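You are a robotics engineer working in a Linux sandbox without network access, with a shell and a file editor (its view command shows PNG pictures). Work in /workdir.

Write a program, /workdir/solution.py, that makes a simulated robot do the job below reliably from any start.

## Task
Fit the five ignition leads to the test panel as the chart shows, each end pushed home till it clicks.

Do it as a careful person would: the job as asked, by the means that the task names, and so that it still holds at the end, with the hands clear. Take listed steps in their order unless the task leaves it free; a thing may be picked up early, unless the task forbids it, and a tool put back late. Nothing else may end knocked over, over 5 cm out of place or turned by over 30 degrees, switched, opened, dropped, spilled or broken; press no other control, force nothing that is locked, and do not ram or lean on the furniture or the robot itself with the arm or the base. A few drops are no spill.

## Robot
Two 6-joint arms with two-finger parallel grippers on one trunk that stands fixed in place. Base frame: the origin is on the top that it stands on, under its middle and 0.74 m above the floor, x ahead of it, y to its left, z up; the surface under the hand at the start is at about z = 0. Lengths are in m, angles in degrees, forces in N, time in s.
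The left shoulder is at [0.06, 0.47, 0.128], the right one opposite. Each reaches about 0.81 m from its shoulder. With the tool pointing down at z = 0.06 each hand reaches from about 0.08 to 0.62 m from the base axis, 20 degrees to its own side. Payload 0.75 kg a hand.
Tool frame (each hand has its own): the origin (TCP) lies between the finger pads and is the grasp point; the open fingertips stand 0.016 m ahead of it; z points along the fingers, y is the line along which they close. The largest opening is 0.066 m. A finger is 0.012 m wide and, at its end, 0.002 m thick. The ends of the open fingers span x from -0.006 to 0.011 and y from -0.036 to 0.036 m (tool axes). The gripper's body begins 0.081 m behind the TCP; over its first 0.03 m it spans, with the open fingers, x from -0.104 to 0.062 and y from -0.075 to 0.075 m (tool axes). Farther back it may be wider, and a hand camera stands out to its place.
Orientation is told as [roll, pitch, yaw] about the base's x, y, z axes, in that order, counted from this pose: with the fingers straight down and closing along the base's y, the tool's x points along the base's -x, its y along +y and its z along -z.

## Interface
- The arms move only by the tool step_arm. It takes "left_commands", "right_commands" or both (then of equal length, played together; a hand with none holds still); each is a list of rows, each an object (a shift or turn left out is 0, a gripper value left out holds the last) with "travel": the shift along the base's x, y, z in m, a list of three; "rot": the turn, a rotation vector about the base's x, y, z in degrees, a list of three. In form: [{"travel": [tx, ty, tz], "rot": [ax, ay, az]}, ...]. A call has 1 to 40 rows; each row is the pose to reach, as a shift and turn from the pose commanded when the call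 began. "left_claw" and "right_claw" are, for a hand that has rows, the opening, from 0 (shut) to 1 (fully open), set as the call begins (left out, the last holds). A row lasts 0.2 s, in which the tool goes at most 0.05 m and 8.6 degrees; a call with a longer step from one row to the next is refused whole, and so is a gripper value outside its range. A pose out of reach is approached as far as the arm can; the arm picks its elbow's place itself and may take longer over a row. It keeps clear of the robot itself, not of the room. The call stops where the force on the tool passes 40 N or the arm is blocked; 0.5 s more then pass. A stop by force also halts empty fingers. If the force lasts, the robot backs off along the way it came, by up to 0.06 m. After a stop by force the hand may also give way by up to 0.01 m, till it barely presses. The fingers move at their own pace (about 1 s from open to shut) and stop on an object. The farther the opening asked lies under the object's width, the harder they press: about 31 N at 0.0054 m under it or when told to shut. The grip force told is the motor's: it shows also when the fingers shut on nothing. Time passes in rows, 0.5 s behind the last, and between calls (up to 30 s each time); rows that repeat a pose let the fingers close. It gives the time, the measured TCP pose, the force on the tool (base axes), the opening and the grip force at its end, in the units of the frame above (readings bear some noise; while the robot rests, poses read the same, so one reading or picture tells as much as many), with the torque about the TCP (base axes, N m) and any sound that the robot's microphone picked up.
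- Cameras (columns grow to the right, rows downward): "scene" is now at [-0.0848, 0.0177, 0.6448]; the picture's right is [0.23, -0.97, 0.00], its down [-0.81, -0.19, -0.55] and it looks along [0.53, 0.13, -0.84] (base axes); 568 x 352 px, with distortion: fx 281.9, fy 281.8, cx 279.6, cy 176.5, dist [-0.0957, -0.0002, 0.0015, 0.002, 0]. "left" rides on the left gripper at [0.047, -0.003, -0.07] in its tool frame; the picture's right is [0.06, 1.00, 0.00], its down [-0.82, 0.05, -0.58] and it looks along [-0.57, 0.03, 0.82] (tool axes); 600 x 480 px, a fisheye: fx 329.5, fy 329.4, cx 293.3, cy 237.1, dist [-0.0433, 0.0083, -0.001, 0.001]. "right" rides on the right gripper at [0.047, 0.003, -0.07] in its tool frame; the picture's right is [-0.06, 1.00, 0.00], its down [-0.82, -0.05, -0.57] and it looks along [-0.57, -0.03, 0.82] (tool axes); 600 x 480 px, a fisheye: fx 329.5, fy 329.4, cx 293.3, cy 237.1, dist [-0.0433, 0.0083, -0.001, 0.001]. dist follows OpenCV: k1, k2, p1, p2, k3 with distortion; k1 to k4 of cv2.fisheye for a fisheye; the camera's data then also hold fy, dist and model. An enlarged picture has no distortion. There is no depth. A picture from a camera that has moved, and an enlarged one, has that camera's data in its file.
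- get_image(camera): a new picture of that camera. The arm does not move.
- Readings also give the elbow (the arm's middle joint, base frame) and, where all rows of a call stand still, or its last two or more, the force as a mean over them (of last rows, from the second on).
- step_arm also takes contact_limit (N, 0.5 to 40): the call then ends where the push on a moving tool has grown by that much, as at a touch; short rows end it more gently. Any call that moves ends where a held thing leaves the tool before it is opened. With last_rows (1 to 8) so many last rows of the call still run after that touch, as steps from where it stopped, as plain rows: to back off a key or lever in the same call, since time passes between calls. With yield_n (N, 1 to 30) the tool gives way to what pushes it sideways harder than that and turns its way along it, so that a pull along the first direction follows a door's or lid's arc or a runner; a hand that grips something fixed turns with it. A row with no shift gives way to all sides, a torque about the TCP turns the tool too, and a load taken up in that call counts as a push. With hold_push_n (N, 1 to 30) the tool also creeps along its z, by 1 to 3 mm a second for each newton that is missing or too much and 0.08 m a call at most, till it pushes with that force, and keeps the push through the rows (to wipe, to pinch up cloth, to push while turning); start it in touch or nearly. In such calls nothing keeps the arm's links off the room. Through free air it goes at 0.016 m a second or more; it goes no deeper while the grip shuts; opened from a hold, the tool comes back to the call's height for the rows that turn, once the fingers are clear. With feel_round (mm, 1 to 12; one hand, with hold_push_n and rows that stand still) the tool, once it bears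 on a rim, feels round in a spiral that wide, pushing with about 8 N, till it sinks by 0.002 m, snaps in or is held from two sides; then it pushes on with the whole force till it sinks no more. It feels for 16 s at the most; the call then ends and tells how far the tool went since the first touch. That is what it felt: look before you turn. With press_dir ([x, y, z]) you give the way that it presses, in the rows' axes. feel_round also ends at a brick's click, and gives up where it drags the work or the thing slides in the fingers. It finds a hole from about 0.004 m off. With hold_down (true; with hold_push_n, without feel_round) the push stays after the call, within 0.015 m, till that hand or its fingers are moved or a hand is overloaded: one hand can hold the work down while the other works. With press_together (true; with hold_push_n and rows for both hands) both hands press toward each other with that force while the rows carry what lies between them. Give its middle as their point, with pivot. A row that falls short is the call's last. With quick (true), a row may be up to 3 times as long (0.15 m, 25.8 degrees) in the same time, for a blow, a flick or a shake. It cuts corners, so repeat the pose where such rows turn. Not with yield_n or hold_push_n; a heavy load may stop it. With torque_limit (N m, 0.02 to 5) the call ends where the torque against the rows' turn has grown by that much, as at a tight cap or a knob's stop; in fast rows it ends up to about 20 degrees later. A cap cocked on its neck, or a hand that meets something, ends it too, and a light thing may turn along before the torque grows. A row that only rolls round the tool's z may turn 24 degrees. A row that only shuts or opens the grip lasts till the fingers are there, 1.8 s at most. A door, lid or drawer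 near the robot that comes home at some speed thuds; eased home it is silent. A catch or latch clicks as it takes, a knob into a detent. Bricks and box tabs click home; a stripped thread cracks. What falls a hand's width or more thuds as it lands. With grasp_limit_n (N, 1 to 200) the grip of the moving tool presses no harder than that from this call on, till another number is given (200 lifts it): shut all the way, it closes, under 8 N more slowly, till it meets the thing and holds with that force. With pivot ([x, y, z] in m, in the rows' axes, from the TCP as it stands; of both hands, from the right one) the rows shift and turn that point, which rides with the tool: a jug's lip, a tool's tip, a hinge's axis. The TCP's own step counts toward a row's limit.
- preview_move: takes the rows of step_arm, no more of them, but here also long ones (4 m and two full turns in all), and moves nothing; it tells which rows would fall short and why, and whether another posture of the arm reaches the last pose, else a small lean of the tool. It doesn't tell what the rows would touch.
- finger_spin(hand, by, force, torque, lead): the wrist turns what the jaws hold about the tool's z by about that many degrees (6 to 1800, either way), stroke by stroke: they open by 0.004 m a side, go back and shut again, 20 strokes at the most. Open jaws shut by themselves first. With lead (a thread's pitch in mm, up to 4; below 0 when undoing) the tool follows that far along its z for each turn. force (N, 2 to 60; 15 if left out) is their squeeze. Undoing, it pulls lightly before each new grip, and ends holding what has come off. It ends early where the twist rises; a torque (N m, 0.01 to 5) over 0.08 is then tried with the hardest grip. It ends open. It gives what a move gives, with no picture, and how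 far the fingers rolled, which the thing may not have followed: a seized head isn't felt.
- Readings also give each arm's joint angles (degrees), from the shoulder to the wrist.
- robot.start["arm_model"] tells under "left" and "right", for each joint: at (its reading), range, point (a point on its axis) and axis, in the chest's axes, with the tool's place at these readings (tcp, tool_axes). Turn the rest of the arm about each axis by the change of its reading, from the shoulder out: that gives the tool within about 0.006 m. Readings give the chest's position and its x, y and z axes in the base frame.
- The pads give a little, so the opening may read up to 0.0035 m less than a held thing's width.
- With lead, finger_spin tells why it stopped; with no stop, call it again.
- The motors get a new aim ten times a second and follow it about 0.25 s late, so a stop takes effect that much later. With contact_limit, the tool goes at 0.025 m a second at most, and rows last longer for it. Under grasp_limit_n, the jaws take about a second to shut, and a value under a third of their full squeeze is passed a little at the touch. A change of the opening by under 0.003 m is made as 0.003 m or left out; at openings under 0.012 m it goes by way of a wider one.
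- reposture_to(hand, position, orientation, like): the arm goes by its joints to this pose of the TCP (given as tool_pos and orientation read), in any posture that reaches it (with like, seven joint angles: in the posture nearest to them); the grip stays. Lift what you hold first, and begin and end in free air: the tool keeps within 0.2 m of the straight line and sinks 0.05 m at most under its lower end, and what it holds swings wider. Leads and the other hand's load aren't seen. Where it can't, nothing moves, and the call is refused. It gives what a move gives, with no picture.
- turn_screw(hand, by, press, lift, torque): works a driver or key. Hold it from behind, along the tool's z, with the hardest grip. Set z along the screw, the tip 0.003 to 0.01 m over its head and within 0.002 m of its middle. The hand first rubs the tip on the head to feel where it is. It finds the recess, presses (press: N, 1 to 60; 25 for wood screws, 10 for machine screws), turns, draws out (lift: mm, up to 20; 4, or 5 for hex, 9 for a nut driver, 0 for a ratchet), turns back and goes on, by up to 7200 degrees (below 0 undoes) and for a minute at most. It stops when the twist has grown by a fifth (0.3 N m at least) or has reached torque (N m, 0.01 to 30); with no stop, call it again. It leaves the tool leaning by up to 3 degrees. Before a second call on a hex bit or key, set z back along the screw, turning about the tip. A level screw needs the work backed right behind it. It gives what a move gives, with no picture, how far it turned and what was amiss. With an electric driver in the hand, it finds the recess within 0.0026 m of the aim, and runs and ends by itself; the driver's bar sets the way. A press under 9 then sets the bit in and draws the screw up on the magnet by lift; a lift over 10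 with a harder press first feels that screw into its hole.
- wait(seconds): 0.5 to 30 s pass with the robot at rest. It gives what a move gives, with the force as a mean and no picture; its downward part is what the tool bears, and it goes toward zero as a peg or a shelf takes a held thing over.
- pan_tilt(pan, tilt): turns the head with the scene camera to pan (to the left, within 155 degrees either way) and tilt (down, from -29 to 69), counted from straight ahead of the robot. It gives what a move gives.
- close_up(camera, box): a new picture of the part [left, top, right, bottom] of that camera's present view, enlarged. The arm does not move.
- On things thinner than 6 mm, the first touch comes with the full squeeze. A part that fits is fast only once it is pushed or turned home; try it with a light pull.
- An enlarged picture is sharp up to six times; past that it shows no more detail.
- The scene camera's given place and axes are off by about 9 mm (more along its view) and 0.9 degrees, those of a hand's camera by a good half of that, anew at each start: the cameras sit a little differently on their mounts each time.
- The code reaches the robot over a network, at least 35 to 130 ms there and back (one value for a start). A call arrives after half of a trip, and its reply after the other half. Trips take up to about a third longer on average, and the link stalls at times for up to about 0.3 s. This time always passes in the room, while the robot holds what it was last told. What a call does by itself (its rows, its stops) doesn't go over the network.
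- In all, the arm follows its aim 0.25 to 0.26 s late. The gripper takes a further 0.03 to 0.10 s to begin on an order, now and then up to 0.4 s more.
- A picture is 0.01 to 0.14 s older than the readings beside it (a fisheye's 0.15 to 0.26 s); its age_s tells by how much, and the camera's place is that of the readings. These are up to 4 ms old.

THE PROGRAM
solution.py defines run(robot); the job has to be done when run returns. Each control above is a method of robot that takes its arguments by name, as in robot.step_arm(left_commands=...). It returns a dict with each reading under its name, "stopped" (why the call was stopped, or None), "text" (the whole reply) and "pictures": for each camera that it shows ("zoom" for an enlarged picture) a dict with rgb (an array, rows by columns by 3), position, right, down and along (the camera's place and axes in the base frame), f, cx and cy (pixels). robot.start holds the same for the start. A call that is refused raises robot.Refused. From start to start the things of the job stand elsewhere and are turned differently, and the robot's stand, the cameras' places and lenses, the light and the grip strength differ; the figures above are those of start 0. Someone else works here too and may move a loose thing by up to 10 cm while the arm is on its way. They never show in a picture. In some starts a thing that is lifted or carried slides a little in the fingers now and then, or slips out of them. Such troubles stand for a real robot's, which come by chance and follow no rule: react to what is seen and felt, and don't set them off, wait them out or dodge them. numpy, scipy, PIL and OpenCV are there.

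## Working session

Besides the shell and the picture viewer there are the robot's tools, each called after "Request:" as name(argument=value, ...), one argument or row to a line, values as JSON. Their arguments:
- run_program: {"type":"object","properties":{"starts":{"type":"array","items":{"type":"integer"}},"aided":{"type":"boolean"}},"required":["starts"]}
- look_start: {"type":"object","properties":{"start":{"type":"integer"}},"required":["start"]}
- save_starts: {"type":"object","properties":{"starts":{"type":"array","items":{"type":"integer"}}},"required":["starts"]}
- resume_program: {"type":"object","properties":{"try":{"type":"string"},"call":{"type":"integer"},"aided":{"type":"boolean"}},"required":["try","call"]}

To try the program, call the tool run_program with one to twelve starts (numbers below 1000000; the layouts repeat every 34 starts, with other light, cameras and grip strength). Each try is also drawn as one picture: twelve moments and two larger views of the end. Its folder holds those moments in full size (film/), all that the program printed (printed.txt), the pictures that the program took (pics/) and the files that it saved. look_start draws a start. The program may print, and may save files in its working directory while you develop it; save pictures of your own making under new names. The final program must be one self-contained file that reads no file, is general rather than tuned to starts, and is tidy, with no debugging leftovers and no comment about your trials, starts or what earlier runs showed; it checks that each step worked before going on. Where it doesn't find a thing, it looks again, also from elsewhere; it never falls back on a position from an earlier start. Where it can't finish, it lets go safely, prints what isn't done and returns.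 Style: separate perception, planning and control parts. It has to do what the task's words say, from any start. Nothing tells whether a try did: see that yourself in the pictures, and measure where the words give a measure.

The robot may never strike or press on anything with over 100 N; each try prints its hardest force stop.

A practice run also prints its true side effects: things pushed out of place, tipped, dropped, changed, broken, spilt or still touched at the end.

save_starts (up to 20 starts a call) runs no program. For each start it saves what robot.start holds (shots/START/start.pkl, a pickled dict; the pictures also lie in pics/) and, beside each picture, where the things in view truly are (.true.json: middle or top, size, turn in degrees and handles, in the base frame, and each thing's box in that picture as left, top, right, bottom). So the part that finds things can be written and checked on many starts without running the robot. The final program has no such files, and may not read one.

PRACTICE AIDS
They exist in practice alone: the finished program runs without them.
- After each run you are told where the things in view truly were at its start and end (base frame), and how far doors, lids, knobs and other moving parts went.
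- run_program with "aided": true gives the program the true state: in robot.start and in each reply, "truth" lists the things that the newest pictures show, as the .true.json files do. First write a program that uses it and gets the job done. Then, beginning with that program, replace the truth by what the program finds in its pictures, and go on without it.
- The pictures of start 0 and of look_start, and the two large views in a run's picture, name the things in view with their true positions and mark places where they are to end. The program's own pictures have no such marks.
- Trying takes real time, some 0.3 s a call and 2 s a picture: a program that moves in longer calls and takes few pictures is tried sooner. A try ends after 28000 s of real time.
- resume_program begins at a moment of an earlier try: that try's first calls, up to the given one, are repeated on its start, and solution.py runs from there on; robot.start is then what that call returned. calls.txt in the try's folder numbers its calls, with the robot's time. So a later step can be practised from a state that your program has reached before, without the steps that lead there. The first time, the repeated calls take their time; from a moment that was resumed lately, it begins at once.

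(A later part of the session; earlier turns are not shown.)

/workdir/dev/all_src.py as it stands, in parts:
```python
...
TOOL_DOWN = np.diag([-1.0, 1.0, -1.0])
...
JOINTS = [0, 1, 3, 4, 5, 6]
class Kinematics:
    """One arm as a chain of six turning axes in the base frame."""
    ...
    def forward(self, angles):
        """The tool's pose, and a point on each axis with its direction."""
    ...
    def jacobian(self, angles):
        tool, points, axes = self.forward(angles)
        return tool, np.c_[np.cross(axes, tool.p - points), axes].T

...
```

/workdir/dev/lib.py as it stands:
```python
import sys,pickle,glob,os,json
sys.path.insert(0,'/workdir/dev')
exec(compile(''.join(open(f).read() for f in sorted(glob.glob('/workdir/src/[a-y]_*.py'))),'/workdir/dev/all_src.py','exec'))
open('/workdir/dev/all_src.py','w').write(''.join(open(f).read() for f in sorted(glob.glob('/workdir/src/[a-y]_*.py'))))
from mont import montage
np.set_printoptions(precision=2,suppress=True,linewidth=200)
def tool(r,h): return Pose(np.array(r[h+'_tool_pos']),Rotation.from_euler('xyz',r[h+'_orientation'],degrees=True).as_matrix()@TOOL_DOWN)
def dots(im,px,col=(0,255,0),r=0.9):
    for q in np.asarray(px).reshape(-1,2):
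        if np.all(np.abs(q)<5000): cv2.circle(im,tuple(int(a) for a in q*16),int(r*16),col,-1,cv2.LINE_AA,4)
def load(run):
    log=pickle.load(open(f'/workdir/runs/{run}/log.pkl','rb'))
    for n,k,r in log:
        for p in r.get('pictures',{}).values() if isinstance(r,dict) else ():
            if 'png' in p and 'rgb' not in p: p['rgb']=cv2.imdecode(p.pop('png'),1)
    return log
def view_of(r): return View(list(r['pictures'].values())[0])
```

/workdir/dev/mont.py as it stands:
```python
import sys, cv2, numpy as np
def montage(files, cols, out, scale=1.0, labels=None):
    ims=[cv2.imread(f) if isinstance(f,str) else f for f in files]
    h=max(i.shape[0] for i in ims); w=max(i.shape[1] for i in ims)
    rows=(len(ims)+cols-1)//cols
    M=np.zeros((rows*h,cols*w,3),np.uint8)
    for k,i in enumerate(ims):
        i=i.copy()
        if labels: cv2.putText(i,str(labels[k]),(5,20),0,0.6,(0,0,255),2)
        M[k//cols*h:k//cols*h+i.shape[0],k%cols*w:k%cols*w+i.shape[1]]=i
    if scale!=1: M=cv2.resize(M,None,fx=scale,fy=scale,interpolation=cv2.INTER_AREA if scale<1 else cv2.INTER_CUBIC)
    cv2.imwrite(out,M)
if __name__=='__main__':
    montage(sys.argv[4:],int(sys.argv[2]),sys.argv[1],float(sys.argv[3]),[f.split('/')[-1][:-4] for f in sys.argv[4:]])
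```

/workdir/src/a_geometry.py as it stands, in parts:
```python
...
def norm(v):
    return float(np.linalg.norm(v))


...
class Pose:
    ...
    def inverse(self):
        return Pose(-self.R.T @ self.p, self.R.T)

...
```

View /workdir/view/m1.png

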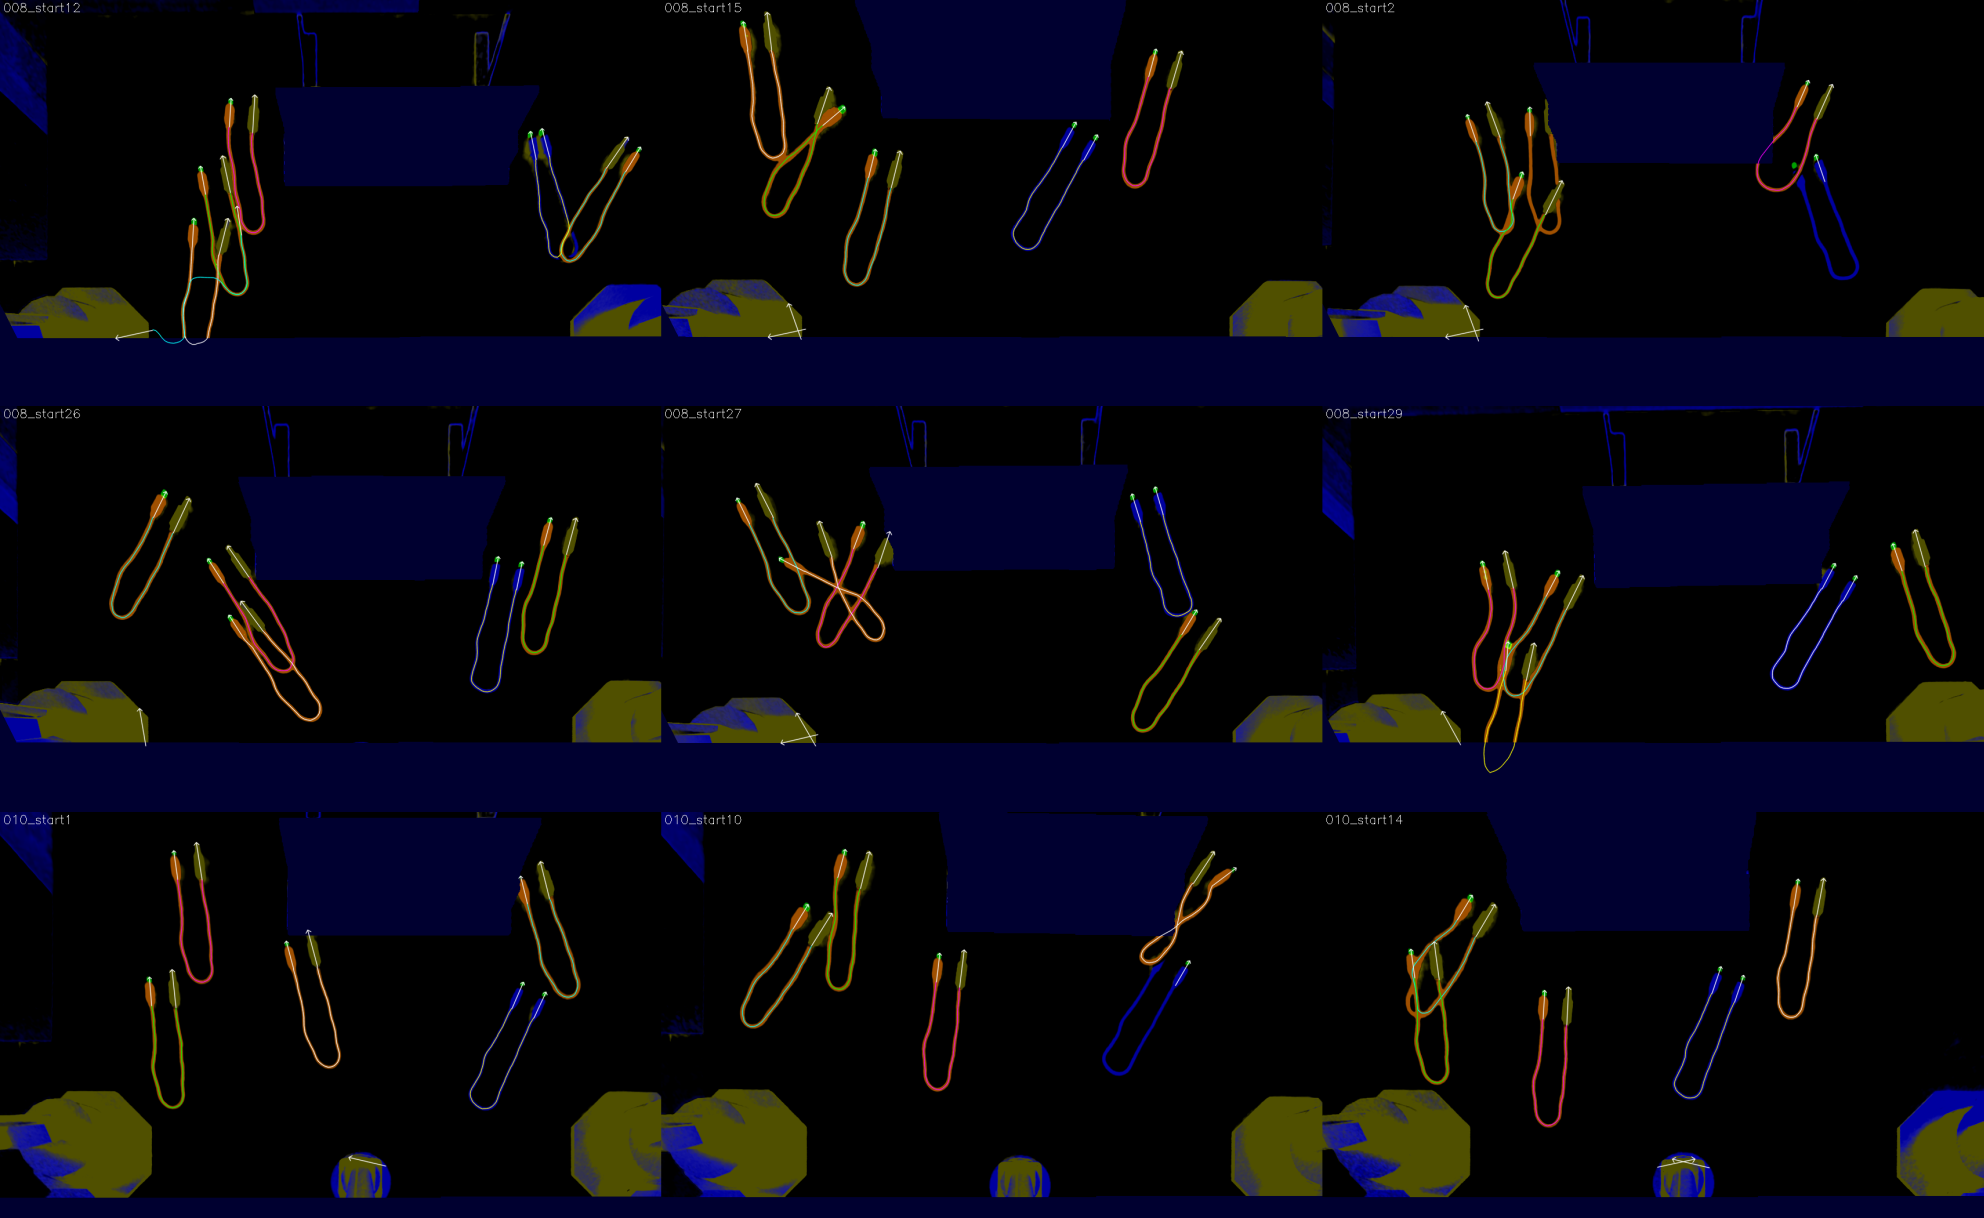

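```bash
cd /workdir && cat > dev/k7.py <<'E'
import sys; sys.path.insert(0,'/workdir/dev')
from lib import *
for st in (12,27):
    log=load(f'009_start{st}'); rec=pickle.load(open(f'runs/009_start{st}/rec.pkl','rb')); S=log[0][2]; R=[r for n,k,r in log if n=='step_arm']
    for h in('left','right'):
        K=Kinematics(S,h); T=[];L=[]
        for (tag,d),r in zip(rec,R):
            c,m,j,F=d[h]; j=np.radians(j)[JOINTS]; q=K.inverse(Pose(*m),j); u=K.inverse(Pose(*c),j)
            T.append(K.jacobian(q)[1].T@np.r_[F,r[h+'_ft_torque']]); L.append(u-q)
        T=np.array(T);L=np.array(L)
        print(st,h,*['K %.0f sag %.2f rms %.2f|'%(-(p:=np.polyfit(L[:,j],T[:,j],1))[0],np.degrees(-p[1]/p[0]),np.std(np.polyval(p,L[:,j])-T[:,j])) for j in range(6)])
K=Kinematics(S,'left')
for q in ([0,0,90,0,90,0],[0,0,10,0,90,0],[0,0,20,0,90,0],[0,0,30,0,90,0],[0,0,45,0,90,0],[20,0,90,0,90,0],[0,0,90,0,90,20],[0,20,90,0,70,0]):
    T,P,A=K.forward(np.radians(q)); print(q,T.p,Rotation.from_matrix(T.R@TOOL_DOWN.T).as_euler('xyz',degrees=True),'elbow',P[2],'wrist',P[4],norm(P[4]-P[1]).__round__(3))
E
python dev/k7.py
```

```text
12 left K 27 sag 0.11 rms 0.25| K 31 sag -0.31 rms 0.60| K 167 sag -0.41 rms 0.74| K -1 sag -0.71 rms 0.13| K -11 sag 0.77 rms 0.73| K 1 sag 0.05 rms 0.03|
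12 right K 34 sag 0.18 rms 0.32| K 17 sag 0.12 rms 0.53| K 166 sag -0.52 rms 0.82| K 1 sag 1.33 rms 0.15| K 9 sag -1.12 rms 0.81| K 3 sag -0.01 rms 0.03|
27 left K 50 sag 0.07 rms 0.30| K 35 sag -0.38 rms 0.52| K 153 sag -0.49 rms 0.90| K 5 sag -0.03 rms 0.13| K -3 sag 3.37 rms 0.69| K 2 sag -0.10 rms 0.03|
27 right K 21 sag 0.08 rms 0.31| K 23 sag -0.18 rms 0.52| K 129 sag -0.58 rms 0.83| K -1 sag -0.22 rms 0.13| K -56 sag 0.10 rms 0.70| K 1 sag 0.03 rms 0.03|
[0, 0, 90, 0, 90, 0] [0.42 0.47 0.23] [ 0.   -0.04  0.04] elbow [0.12 0.47 0.43] wrist [0.42 0.47 0.43] 0.468
[0, 0, 10, 0, 90, 0] [0.37 0.47 0.69] [ -0.27 -80.04   0.27] elbow [0.12 0.47 0.43] wrist [0.17 0.47 0.72] 0.606
[0, 0, 20, 0, 90, 0] [0.41 0.47 0.64] [ -0.13 -70.04   0.13] elbow [0.12 0.47 0.43] wrist [0.22 0.47 0.71] 0.604
[0, 0, 30, 0, 90, 0] [0.44 0.47 0.59] [ -0.08 -60.04   0.09] elbow [0.12 0.47 0.43] wrist [0.27 0.47 0.69] 0.598
[0, 0, 45, 0, 90, 0] [0.47 0.47 0.5 ] [ -0.04 -45.04   0.06] elbow [0.12 0.47 0.43] wrist [0.33 0.47 0.64] 0.58
[20, 0, 90, 0, 90, 0] [0.4  0.35 0.23] [  0.    -0.04 -19.96] elbow [0.12 0.45 0.43] wrist [0.4  0.35 0.43] 0.468
[0, 0, 90, 0, 90, 20] [0.42 0.47 0.23] [ 0.   -0.05 20.04] elbow [0.12 0.47 0.43] wrist [0.42 0.47 0.43] 0.468
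[0, 20, 90, 0, 70, 0] [0.5  0.47 0.09] [ 0.   -0.04  0.04] elbow [0.22 0.47 0.39] wrist [0.5  0.47 0.29] 0.468
```

```bash
cd /workdir && ls -la . src dev runs && cat src/a_geometry.py src/b_parts.py
```

```text
.:
total 56
drwxr-xr-x  9 agent agent  4096 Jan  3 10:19 .
drwxr-xr-x 22 root  root   4096 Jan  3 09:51 ..
drwxr-xr-x  2 agent agent  4096 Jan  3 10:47 dev
drwxr-xr-x  2 agent agent  4096 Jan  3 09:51 pics
drwxr-xr-x 28 agent agent  4096 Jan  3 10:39 runs
drwxr-xr-x 36 agent agent  4096 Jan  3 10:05 shots
-rw-r--r--  1 agent agent 20012 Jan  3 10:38 solution.py
drwxr-xr-x  2 agent agent  4096 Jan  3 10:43 src
drwxr-xr-x  3 agent agent  4096 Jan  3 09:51 start0
drwxr-xr-x  2 agent agent  4096 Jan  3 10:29 view

dev:
total 2072
drwxr-xr-x 2 agent agent   4096 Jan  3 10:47 .
drwxr-xr-x 9 agent agent   4096 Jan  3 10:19 ..
-rw-r--r-- 1 agent agent  36989 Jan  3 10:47 all_src.py
-rw-r--r-- 1 agent agent  10698 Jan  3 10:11 ba1.pkl
-rw-r--r-- 1 agent agent   3539 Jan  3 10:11 ba1.py
-rw-r--r-- 1 agent agent   1633 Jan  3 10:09 base0.py
-rw-r--r-- 1 agent agent   1095 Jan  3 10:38 c1.py
-rw-r--r-- 1 agent agent    800 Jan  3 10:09 e2.py
-rw-r--r-- 1 agent agent   2746 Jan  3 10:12 e3.py
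-rw-r--r-- 1 agent agent    931 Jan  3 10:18 e4.py
-rw-r--r-- 1 agent agent   3222 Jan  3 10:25 e5.py
-rw-r--r-- 1 agent agent   2030 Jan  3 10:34 e6.py
-rw-r--r-- 1 agent agent    725 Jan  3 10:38 e7.py
-rw-r--r-- 1 agent agent   1573 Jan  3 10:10 ell.py
-rw-r--r-- 1 agent agent   4266 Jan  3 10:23 fing.py
-rw-r--r-- 1 agent agent   2278 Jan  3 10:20 fitlib.py
-rw-r--r-- 1 agent agent   2852 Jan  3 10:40 g1.py
-rw-r--r-- 1 agent agent 959313 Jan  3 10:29 k1.pkl
-rw-r--r-- 1 agent agent   1978 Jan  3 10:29 k1.py
-rw-r--r-- 1 agent agent    388 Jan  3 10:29 k2.py
-rw-r--r-- 1 agent agent 962161 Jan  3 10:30 k3.pkl
-rw-r--r-- 1 agent agent   1505 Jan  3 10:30 k3.py
-rw-r--r-- 1 agent agent   2244 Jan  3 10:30 k4.py
-rw-r--r-- 1 agent agent    771 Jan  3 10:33 k5.py
-rw-r--r-- 1 agent agent   1147 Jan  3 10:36 k6.py
-rw-r--r-- 1 agent agent   1054 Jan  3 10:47 k7.py
-rw-r--r-- 1 agent agent   1062 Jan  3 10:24 lib.py
-rw-r--r-- 1 agent agent    842 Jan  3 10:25 logproxy.py
-rw-r--r-- 1 agent agent    560 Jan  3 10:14 lv.py
-rw-r--r-- 1 agent agent    776 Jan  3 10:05 mont.py
-rw-r--r-- 1 agent agent   1008 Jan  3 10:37 o1.py
-rw-r--r-- 1 agent agent   3125 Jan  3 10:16 panels.pkl
-rw-r--r-- 1 agent agent   1790 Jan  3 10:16 panels.py
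-rw-r--r-- 1 agent agent   1044 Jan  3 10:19 prof.py
-rw-r--r-- 1 agent agent   2296 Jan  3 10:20 prof2.py
-rw-r--r-- 1 agent agent    879 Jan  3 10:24 t1.py
-rw-r--r-- 1 agent agent    353 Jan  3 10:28 t2.py
-rw-r--r-- 1 agent agent   1858 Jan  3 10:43 t3.py

runs:
total 112
drwxr-xr-x 28 agent agent 4096 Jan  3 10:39 .
drwxr-xr-x  9 agent agent 4096 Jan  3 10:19 ..
drwxr-xr-x  3 agent agent 4096 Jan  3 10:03 002_start1
drwxr-xr-x  4 agent agent 4096 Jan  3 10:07 004_start0
drwxr-xr-x  4 agent agent 4096 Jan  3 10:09 005_start0
drwxr-xr-x  4 agent agent 4096 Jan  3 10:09 005_start9
drwxr-xr-x  4 agent agent 4096 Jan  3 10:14 006_start0
drwxr-xr-x  4 agent agent 4096 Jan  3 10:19 007_start0
drwxr-xr-x  4 agent agent 4096 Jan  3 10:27 008_start12
drwxr-xr-x  4 agent agent 4096 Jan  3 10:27 008_start15
drwxr-xr-x  4 agent agent 4096 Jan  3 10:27 008_start2
drwxr-xr-x  4 agent agent 4096 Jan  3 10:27 008_start26
drwxr-xr-x  4 agent agent 4096 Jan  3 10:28 008_start27
drwxr-xr-x  4 agent agent 4096 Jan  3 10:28 008_start29
drwxr-xr-x  4 agent agent 4096 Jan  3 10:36 009_start12
drwxr-xr-x  4 agent agent 4096 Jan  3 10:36 009_start27
drwxr-xr-x  4 agent agent 4096 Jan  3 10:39 010_start1
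drwxr-xr-x  4 agent agent 4096 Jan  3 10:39 010_start10
drwxr-xr-x  4 agent agent 4096 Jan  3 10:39 010_start14
drwxr-xr-x  4 agent agent 4096 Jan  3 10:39 010_start18
drwxr-xr-x  4 agent agent 4096 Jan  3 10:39 010_start20
drwxr-xr-x  4 agent agent 4096 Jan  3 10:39 010_start21
drwxr-xr-x  4 agent agent 4096 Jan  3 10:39 010_start23
drwxr-xr-x  4 agent agent 4096 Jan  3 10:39 010_start24
drwxr-xr-x  4 agent agent 4096 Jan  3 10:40 010_start25
drwxr-xr-x  4 agent agent 4096 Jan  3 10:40 010_start4
drwxr-xr-x  4 agent agent 4096 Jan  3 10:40 010_start5
drwxr-xr-x  4 agent agent 4096 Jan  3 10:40 010_start6

src:
total 56
drwxr-xr-x 2 agent agent  4096 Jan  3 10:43 .
drwxr-xr-x 9 agent agent  4096 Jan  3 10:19 ..
-rw-r--r-- 1 agent agent  4605 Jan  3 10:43 a_geometry.py
-rw-r--r-- 1 agent agent  3897 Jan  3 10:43 b_parts.py
-rw-r--r-- 1 agent agent  9788 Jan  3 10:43 c_panel.py
-rw-r--r-- 1 agent agent 16544 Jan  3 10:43 d_leads.py
-rw-r--r-- 1 agent agent  2155 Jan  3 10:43 e_kinematics.py
"""Fit the five ignition leads to the test panel."""

import itertools
from dataclasses import dataclass

import cv2
import numpy as np
from scipy import ndimage
from scipy.optimize import least_squares
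from scipy.spatial.distance import cdist
from scipy.spatial.transform import Rotation

# ======================================================================================
# Geometry
# ======================================================================================

MM = 1e-3
X_AXIS, Y_AXIS, Z_AXIS = np.eye(3)
TOOL_DOWN = np.diag([-1.0, 1.0, -1.0])


def unit(v):
    return v / np.linalg.norm(v, axis=-1, keepdims=True)


def norm(v):
    return float(np.linalg.norm(v))


def turn(rotvec):
    """Rotation matrix of a rotation vector in radians."""
    return cv2.Rodrigues(np.asarray(rotvec, float))[0]


def rotvec(matrix):
    return Rotation.from_matrix(matrix).as_rotvec()


def heading(yaw):
    """Level unit vector for a yaw in degrees."""
    return np.array([np.cos(np.radians(yaw)), np.sin(np.radians(yaw)), 0.0])


def yaw_of(v):
    return float(np.degrees(np.arctan2(v[1], v[0])))


def wrap(degrees):
    return (degrees + 180.0) % 360.0 - 180.0


def align(a, b):
    """Smallest rotation that takes direction a to direction b."""
    axis = np.cross(a, b)
    return turn(axis / max(norm(axis), 1e-12) * np.arctan2(norm(axis), a @ b))


def tool_axes(yaw, pitch, roll=0.0):
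    """Fingers leaning forward by pitch, rolled about the level direction of yaw."""
    return Rotation.from_euler("ZXY", [yaw, roll, -pitch], degrees=True).as_matrix() @ TOOL_DOWN


@dataclass(frozen=True, eq=False)
class Pose:
    p: np.ndarray
    R: np.ndarray

    def __matmul__(self, other):
        return Pose(self.p + self.R @ other.p, self.R @ other.R)

    def inverse(self):
        return Pose(-self.R.T @ self.p, self.R.T)

    def apply(self, points):
        return np.asarray(points) @ self.R.T + self.p

    def local(self, points):
        return (np.asarray(points) - self.p) @ self.R

    def moved(self, shift, spin=(0.0, 0.0, 0.0)):
        """Shifted, and turned about its own origin, along the parent's axes."""
        return Pose(self.p + shift, turn(spin) @ self.R)

    def to(self, other):
        """Shift and rotation vector that lead to the other pose."""
        return np.r_[other.p - self.p, rotvec(other.R @ self.R.T)]


class View:
    """A picture together with the camera that took it."""

    def __init__(self, picture, pose=None):
        self.picture = picture
        self.rgb = np.asarray(picture["rgb"])
        axes = np.stack([picture["right"], picture["down"], picture["along"]], 1)
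        self.pose = pose or Pose(np.array(picture["position"], float),
                                 Rotation.from_matrix(axes).as_matrix())
        self.f = np.array([picture["f"], picture.get("fy", picture["f"])])
        self.centre = np.array([picture["cx"], picture["cy"]])
        self.model = picture.get("model")
        self.dist = np.array(picture.get("dist", ()), float)
        self.size = np.array(self.rgb.shape[1::-1])

    def at(self, pose):
        return View(self.picture, pose)

    def project(self, points, pose=None):
        q = (pose or self.pose).local(points)
        n = q[..., :2] / np.maximum(q[..., 2:], 1e-4)
        r2 = np.sum(n * n, -1, keepdims=True)
        if self.model == "fisheye":
            r = np.sqrt(r2) + 1e-12
            t = np.arctan(r)
            n = n / r * t * np.polyval(np.r_[self.dist[::-1], 1.0], t * t)
        elif self.model:
            k1, k2, p1, p2, k3 = self.dist
            x, y, s = n[..., :1], n[..., 1:], np.minimum(r2, 2.5)
            n = n * (1 + k1 * s + k2 * s ** 2 + k3 * s ** 3) + np.concatenate(
                [2 * p1 * x * y + p2 * (r2 + 2 * x * x), p1 * (r2 + 2 * y * y) + 2 * p2 * x * y], -1)
        return n * self.f + self.centre

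    def rays(self, pixels):
        n = (np.atleast_2d(pixels).astype(float) - self.centre) / self.f
        if self.model:
            undistort = cv2.fisheye.undistortPoints if self.model == "fisheye" else cv2.undistortPoints
            n = undistort(n.reshape(-1, 1, 2), np.eye(3), self.dist)[:, 0]
        return unit(np.c_[n, np.ones(len(n))]) @ self.pose.R.T

    def on_level(self, pixels, z):
        rays = self.rays(pixels)
        return self.pose.p + rays * ((z - self.pose.p[2]) / rays[:, 2:])

    def shows(self, pixels, margin=2.0):
        return np.all((pixels >= margin) & (pixels <= self.size - 1 - margin), -1)

    def pixels_per_metre(self, point):
        return self.f[0] / max(self.pose.local(point)[2], 0.02)


# ======================================================================================
# The parts: their shapes, and what the chart asks for
# ======================================================================================


def tower(angle):
    return 0.0, 31 * np.cos(np.radians(angle)), 31 * np.sin(np.radians(angle))


# Panel frame: origin on the bench under the mouth of the middle tower, x into the sockets.
CAP_HEIGHT = 80 * MM
SOCKETS = {name: np.array(place) * MM + CAP_HEIGHT * Z_AXIS for name, place in {
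    "1": (4, 210, -16), "2": (4, 168, -16), "3": (4, 126, -16), "4": (4, 84, -16),
    "white": tower(20), "yellow": tower(110), "green": tower(200), "blue": tower(290),
    "middle": (0, 0, 0), "coil": (0, -88, -8)}.items()}


# Solid parts of the panel and of what stands round it: x, y and z from and to.
PANEL_BOXES = np.array([
    (13, 103, -135, 254, 0, 7),         # foot plate
    (4, 44, 60, 236, 42, 97),           # block with the spark plugs
    (0, 44, -45, 45, 35, 125),          # distributor cap
    (0, 44, -112, -64, 48, 96),         # coil
    (42, 50, -119, 238, 0, 147),        # board
    (100, 275, 196, 224, 0, 120),       # legs of the chart
    (100, 275, -106, -78, 0, 120),
    (186, 275, -156, 274, 113, 600),    # chart
    (312, 500, -900, 900, 0, 900),      # wall
]).reshape(-1, 3, 2) * MM
BENCH_SIDES = -500 * MM, 660 * MM


def hole_radius(name):
    return (5.6 if name.isdigit() else 4.15) * MM


@dataclass(frozen=True, eq=False)
class PlugShape:
    """A turned part: (distance from the tip, radius), ending in a stub of its cable."""
    profile: np.ndarray
    nose: float
    shoulder: float
    length: float
    radius: float
    nose_radius: float


def plug_shape(nose, nose_radius, shoulder, radius, neck):
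    length = shoulder + 10
    profile = [(0, nose_radius - 0.8), (0.8, nose_radius), (nose, nose_radius), (nose, radius - 0.6),
               (nose + 0.6, radius), (shoulder, radius), (shoulder + neck, 5.4), (length, 4), (length, 3),
               (length + 12, 3)]
    return PlugShape(np.array(profile) * MM, *np.array([nose, shoulder, length, radius, nose_radius]) * MM)


SHAPES = {"boot": plug_shape(22, 5.4, 56, 8.5, 3),
          "orange": plug_shape(14, 4.0, 40, 7.5, 2),
          "grey": plug_shape(14, 4.0, 40, 7.5, 2)}

# Outline of the +y fingertip as the hand camera sees it (tool frame, y from the pad).
FINGER_OUTLINE = np.array([(14.3, 14.4, -12.0), (9.1, 1.45, 15.9), (9.1, -0.1, 15.9),
                           (-0.9, -0.1, 16.0), (-11.3, 2.8, -12.5)]) * MM
FULL_OPENING = 66 * MM
CABLE_LENGTH = 360 * MM


def finger_corners(opening, z):
    """Corners of the two fingers' cross-sections at a tool-frame z."""
    back = 16 * MM - z
    x = -0.9 * MM - min(0.365 * back, 18 * MM), 9.1 * MM + min(0.186 * back, 10 * MM)
    y = opening / 2, opening / 2 + 1.5 * MM + min(0.46 * back, 22 * MM)
    return np.array([[(a, side * b, z) for a in x for b in y] for side in (-1, 1)])


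@dataclass(frozen=True, eq=False)
class Plug:
    """One end of a lead: its tip, and the direction in which that points."""
    kind: str
    tip: np.ndarray
    axis: np.ndarray

    @property
    def shape(self):
        return SHAPES[self.kind]

    @property
    def middle(self):
        return self.at((self.shape.nose + self.shape.shoulder) / 2)

    @property
    def rear(self):
        return self.at(self.shape.length)

    def at(self, depth):
        return self.tip - depth * self.axis

    def seen_from(self, frame):
        return self.carried_by(frame.inverse())

    def carried_by(self, frame):
        return Plug(self.kind, frame.apply(self.tip), frame.R @ self.axis)

    def moved(self, shift, spin):
        """Shifted, and turned about the middle of its body."""
        R = turn(spin)
        return Plug(self.kind, self.middle + shift + R @ (self.tip - self.middle), R @ self.axis)
```

```bash
cd /workdir && cat src/c_panel.py src/e_kinematics.py
```

```text
# ======================================================================================
# Perception: edges, fingers and the panel
# ======================================================================================


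def sample(image, pixels):
    """Bilinear samples of an image at an array of pixel positions with two leading axes."""
    pixels = np.asarray(pixels, np.float32)
    return cv2.remap(image, pixels[..., 0], pixels[..., 1], cv2.INTER_LINEAR,
                     borderMode=cv2.BORDER_REPLICATE)


def blur(image, sigma):
    return cv2.GaussianBlur(image.astype(np.float32), (0, 0), sigma)


def log_value(view, sigma=0.6):
    return np.log(blur(view.rgb, sigma).max(2) + 12)


def normals_of(view, points, tangents, pose=None):
    """Pixels of points on a curve, and the curve's normals in the picture."""
    pixels = view.project(points, pose)
    along = unit(view.project(points + 1e-4 * tangents, pose) - pixels)
    return pixels, np.stack([along[..., 1], -along[..., 0]], -1)


def nearest_edges(image, pixels, normals, reach):
    """The strongest step near each pixel along its normal: rising in grey, any in colour."""
    steps = np.arange(-reach - 1, reach + 1.01, 0.5)
    profiles = sample(image, pixels[:, None] + steps[None, :, None] * normals[:, None])
    slope = profiles[:, 4:] - profiles[:, :-4]
    if slope.ndim == 3:
        slope = np.linalg.norm(slope, axis=2)
    steps = steps[2:-2]
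    best = np.clip((slope * np.exp(-0.5 * (steps / reach) ** 2)).argmax(1), 1, len(steps) - 2)
    before, peak, after = (slope[np.arange(len(best)), best + k] for k in (-1, 0, 1))
    nudge = np.clip(0.5 * (before - after) / np.minimum(before - 2 * peak + after, -1e-6), -1, 1)
    return pixels + (steps[best] + 0.5 * nudge)[:, None] * normals, peak


def robust(residuals, scale):
    """Residuals whose squares add up to a Cauchy loss."""
    return np.sign(residuals) * np.sqrt(np.log1p((residuals / scale) ** 2))


def solve(residuals, start):
    return least_squares(residuals, start, x_scale=1e-3, max_nfev=30).x


def finger_edges(opening):
    points, tangents = [], []
    for side in (-1, 1):
        corners = (FINGER_OUTLINE + [0, opening / 2, 0]) * [1, side, 1]
        for a, b, count in zip(corners, corners[1:], (14, 1, 8, 14)):
            points += [a + (b - a) * (k + 1) / (count + 1) for k in range(count)]
            tangents += [-side * unit(b - a)] * count
    return np.array(points), np.array(tangents)


def locate_camera_on_hand(view, nominal, opening):
    """The hand camera's pose in the tool frame from the outline of the fingers, or None."""
    points, tangents = finger_edges(opening)
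    _, normals = normals_of(view, points, tangents, nominal)
    grid = np.arange(-15, 15.1, 1.25) * MM
    shifts = np.array(list(itertools.product(grid, grid, grid[::2]))) @ nominal.R.T
    pixels = view.project(points[None] - shifts[:, None], nominal)
    coarse, gap = log_value(view, view.f[0] / 250), view.f[0] / 150
    contrast = sample(coarse, pixels + gap * normals) - sample(coarse, pixels - gap * normals)
    x = np.r_[shifts[np.clip(contrast, -0.4, 0.4).mean(1).argmax()], 0, 0, 0]
    image = blur(view.rgb, 0.6)
    for reach in (6, 3, 2):
        edges, strength = nearest_edges(image, view.project(points, nominal.moved(x[:3], x[3:])), normals, reach)

        def misses(x):
            return np.sum((view.project(points, nominal.moved(x[:3], x[3:])) - edges) * normals, 1)

        x = solve(lambda x: np.r_[robust(misses(x), reach / 4) * np.minimum(strength / 20, 1), x[3:] / 0.008], x)
    found = (np.abs(misses(x)) < 0.7) & (strength > 10)
    return nominal.moved(x[:3], x[3:]) if found.mean() > 0.75 else None


def guess_panel(view):
    """Rough pose of the panel from its red, yellow, green and blue parts."""
    r, g, b = np.moveaxis(np.log(blur(view.rgb, 0.8) + 12), 2, 0)
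    tints = {"red": np.minimum(r - g, 0.7) - 2 * np.maximum(g - b - 0.25, 0), "yellow": np.minimum(r, g) - b,
             "green": g - np.maximum(r, b), "blue": b - r}
    marks = [("red", SOCKETS["coil"] + [0.02, y, 0.012]) for y in (-0.014, 0.014)]
    marks += [("red", SOCKETS["middle"] + [0.02, y, z]) for y, z in ((0.015, 0.03), (-0.03, 0.012))]
    marks += [(name, SOCKETS[name] + [0.006, 0, 0.006]) for name in ("yellow", "green", "blue")]
    marks += [("blue", np.array([0.025, y, 0.005])) for y in np.linspace(-0.1, 0.24, 5)]
    x, y = np.meshgrid(np.arange(0.22, 0.62, 0.003), np.arange(-0.35, 0.25, 0.003))
    places = np.stack([x, y, 0 * x], -1)
    score = sum(sample(np.clip(tints[tint], 0, 0.7), view.project(places + mark)) for tint, mark in marks)
    return Pose(places.reshape(-1, 3)[blur(score, 1).argmax()], np.eye(3))


def hole_candidates(view, panel, names, slack):
    """Dark discs with a lighter rim in the plane of the sockets: (panel-frame place, radius, score)."""
    cell = 0.4 * MM
    places = np.array([SOCKETS[name] for name in names])
    low, high = places.min(0) - slack - 9 * MM, places.max(0) + slack + 9 * MM
    y, z = np.meshgrid(np.arange(low[1], high[1], cell), np.arange(low[2], high[2], cell))
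    plane = np.stack([0 * y + places[:, 0].mean(), y, z], -1)
    pixels = view.project(panel.apply(plane))
    flat = sample(log_value(view), pixels)
    inner, rim = blur(flat, 1), cv2.dilate(flat, np.ones((3, 3), np.uint8))
    angles = np.linspace(0, 2 * np.pi, 16, endpoint=False)

    def ring(image, radius):
        return np.array([np.roll(image, (round(radius / cell * np.sin(a)), round(radius / cell * np.cos(a))), (0, 1))
                         for a in angles])

    found = []
    for radius in {hole_radius(name) for name in names}:
        steps = np.sort(ring(rim, radius + 0.5 * MM) - ring(inner, radius - 1.2 * MM), 0)
        score = blur(np.minimum(steps[2:9].mean(0), 1.5) * view.shows(pixels, 4), 1)
        peaks = (score == ndimage.maximum_filter(score, 15)) & (score > 0.15)
        found += [(plane[i, j], radius, score[i, j]) for i, j in zip(*np.nonzero(peaks))]
    return found


def match_holes(view, panel, names, slack):
    """Pixels of the sockets, by the shift of their pattern that explains most dark discs."""
    holes = hole_candidates(view, panel, names, slack)
    pairs = [(name, (place - SOCKETS[name])[1:], place, min(score, 0.6)) for name in names
             for place, radius, score in holes
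             if radius == hole_radius(name) and norm((place - SOCKETS[name])[1:]) < slack]
    best, best_score = {}, 0.0
    for _, shift, _, _ in pairs:
        chosen = {}
        for name, other, place, score in pairs:
            score *= 1 - (norm(other - shift) / (2 * MM + slack / 4)) ** 2
            if score > chosen.get(name, (0.0,))[0]:
                chosen[name] = score, place
        total = sum(score for score, _ in chosen.values()) * (1 - 0.3 * (norm(shift) / slack) ** 2)
        if total > best_score:
            best, best_score = chosen, total
    return {name: view.project(panel.apply(place)) for name, (_, place) in best.items()}


@dataclass
class Sighting:
    """Rims of sockets in one picture: panel-frame points and the edges that were found for them."""
    view: View
    names: list
    points: np.ndarray
    edges: np.ndarray
    normals: np.ndarray

    def misses(self, camera_in_panel):
        return np.sum((self.view.project(self.points, camera_in_panel) - self.edges) * self.normals, 1)


def sight_sockets(view, panel, names, slack, doubt):
    """Fit the camera's pose in the panel frame to the rims of the sockets.

    doubt is the spread (m, rad) of the pose that the view and the panel imply.
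    Returns the fitted pose and the sighting, or None."""
    prior = panel.inverse() @ view.pose
    names = [name for name in names if view.shows(view.project(SOCKETS[name], prior), -60)]
    centres = match_holes(view, panel, names, slack) if names else {}
    if not centres:
        return None
    spread = np.repeat(doubt, 3)
    places, pixels = np.array([SOCKETS[name] for name in centres]), np.array(list(centres.values()))
    scale = view.f[0] / norm(places.mean(0) - prior.p) * MM
    x = np.zeros(6)
    for width in (4.0, 0.7):
        x = solve(lambda x: np.r_[3 * robust(view.project(places, prior.moved(x[:3], x[3:])) - pixels,
                                             width * scale).ravel(), x / spread], x)
    angles = np.linspace(0, 2 * np.pi, 36, endpoint=False)
    circle = np.c_[0 * angles, np.cos(angles), np.sin(angles)]
    points = np.concatenate([SOCKETS[name] + hole_radius(name) * circle for name in names])
    tangents = np.tile(np.cross(X_AXIS, circle), (len(names), 1))
    image = blur(view.rgb, 0.6).max(2)
    usable = np.repeat([name in centres for name in names], len(angles))
    for reach in (max(1.2 * scale, 2), max(0.6 * scale, 1.5), max(0.4 * scale, 1.5)):
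        rims, normals = normals_of(view, points, tangents, prior.moved(x[:3], x[3:]))
        edges, strength = nearest_edges(image, rims, normals, round(reach * 2) / 2)
        usable = usable & (strength > 5) & view.shows(rims, 4)
        seen = Sighting(view, names, points[usable], edges[usable], normals[usable])
        x = solve(lambda x: np.r_[robust(seen.misses(prior.moved(x[:3], x[3:])), reach / 3), x / spread], x)
        pose = prior.moved(x[:3], x[3:])
        close = np.abs(np.sum((view.project(points, pose) - edges) * normals, 1)) < max(0.7, reach / 3)
        good = (close & (strength > 5) & view.shows(rims, 4)).reshape(len(names), -1)
        whole = good.mean(1) > 0.55
        usable = np.repeat(whole, len(angles))
        if not whole.any():
            return None
    usable &= good.ravel()
    return pose, Sighting(view, [name for name, ok in zip(names, whole) if ok],
                          points[usable], edges[usable], normals[usable])


# ======================================================================================
# Planning: the arm's model
# ======================================================================================

JOINTS = [0, 1, 3, 4, 5, 6]


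class Kinematics:
    """One arm as a chain of six turning axes in the base frame."""

    def __init__(self, start, hand):
        model = start["arm_model"][hand]
        chest = Pose(np.array(start["chest position"], float),
                     Rotation.from_matrix(np.array(start["chest axes"]).T).as_matrix())
        self.home = np.radians(model["at"])[JOINTS]
        self.limits = np.radians(model["range"])[JOINTS]
        self.points = chest.apply(np.array(model["point"])[JOINTS])
        self.axes = unit(np.array(model["axis"])[JOINTS]) @ chest.R.T
        self.tool = chest @ Pose(np.array(model["tcp"], float),
                                 Rotation.from_matrix(np.array(model["tool_axes"]).T).as_matrix())

    def forward(self, angles):
        """The tool's pose, and a point on each axis with its direction."""
        R, p = np.eye(3), np.zeros(3)
        points, axes = np.empty((6, 3)), np.empty((6, 3))
        for j in range(6):
            points[j], axes[j] = R @ self.points[j] + p, R @ self.axes[j]
            R = R @ turn(self.axes[j] * (angles[j] - self.home[j]))
            p = points[j] - R @ self.points[j]
        return Pose(p, R) @ self.tool, points, axes

    def jacobian(self, angles):
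        tool, points, axes = self.forward(angles)
        return tool, np.c_[np.cross(axes, tool.p - points), axes].T

    def inverse(self, pose, seed):
        """Joint angles near the seed that reach the pose, or None."""
        angles = np.array(seed, float)
        weights = np.array([1, 1, 1, 0.2, 0.2, 0.2])
        for _ in range(40):
            tool, J = self.jacobian(angles)
            miss, J = tool.to(pose) * weights, J * weights[:, None]
            if norm(miss) < 0.05 * MM:
                return angles
            step = np.linalg.solve(J.T @ J + 1e-5 * np.eye(6), J.T @ miss)
            angles += step * min(1.0, 0.4 / np.abs(step).max())
        return None
```

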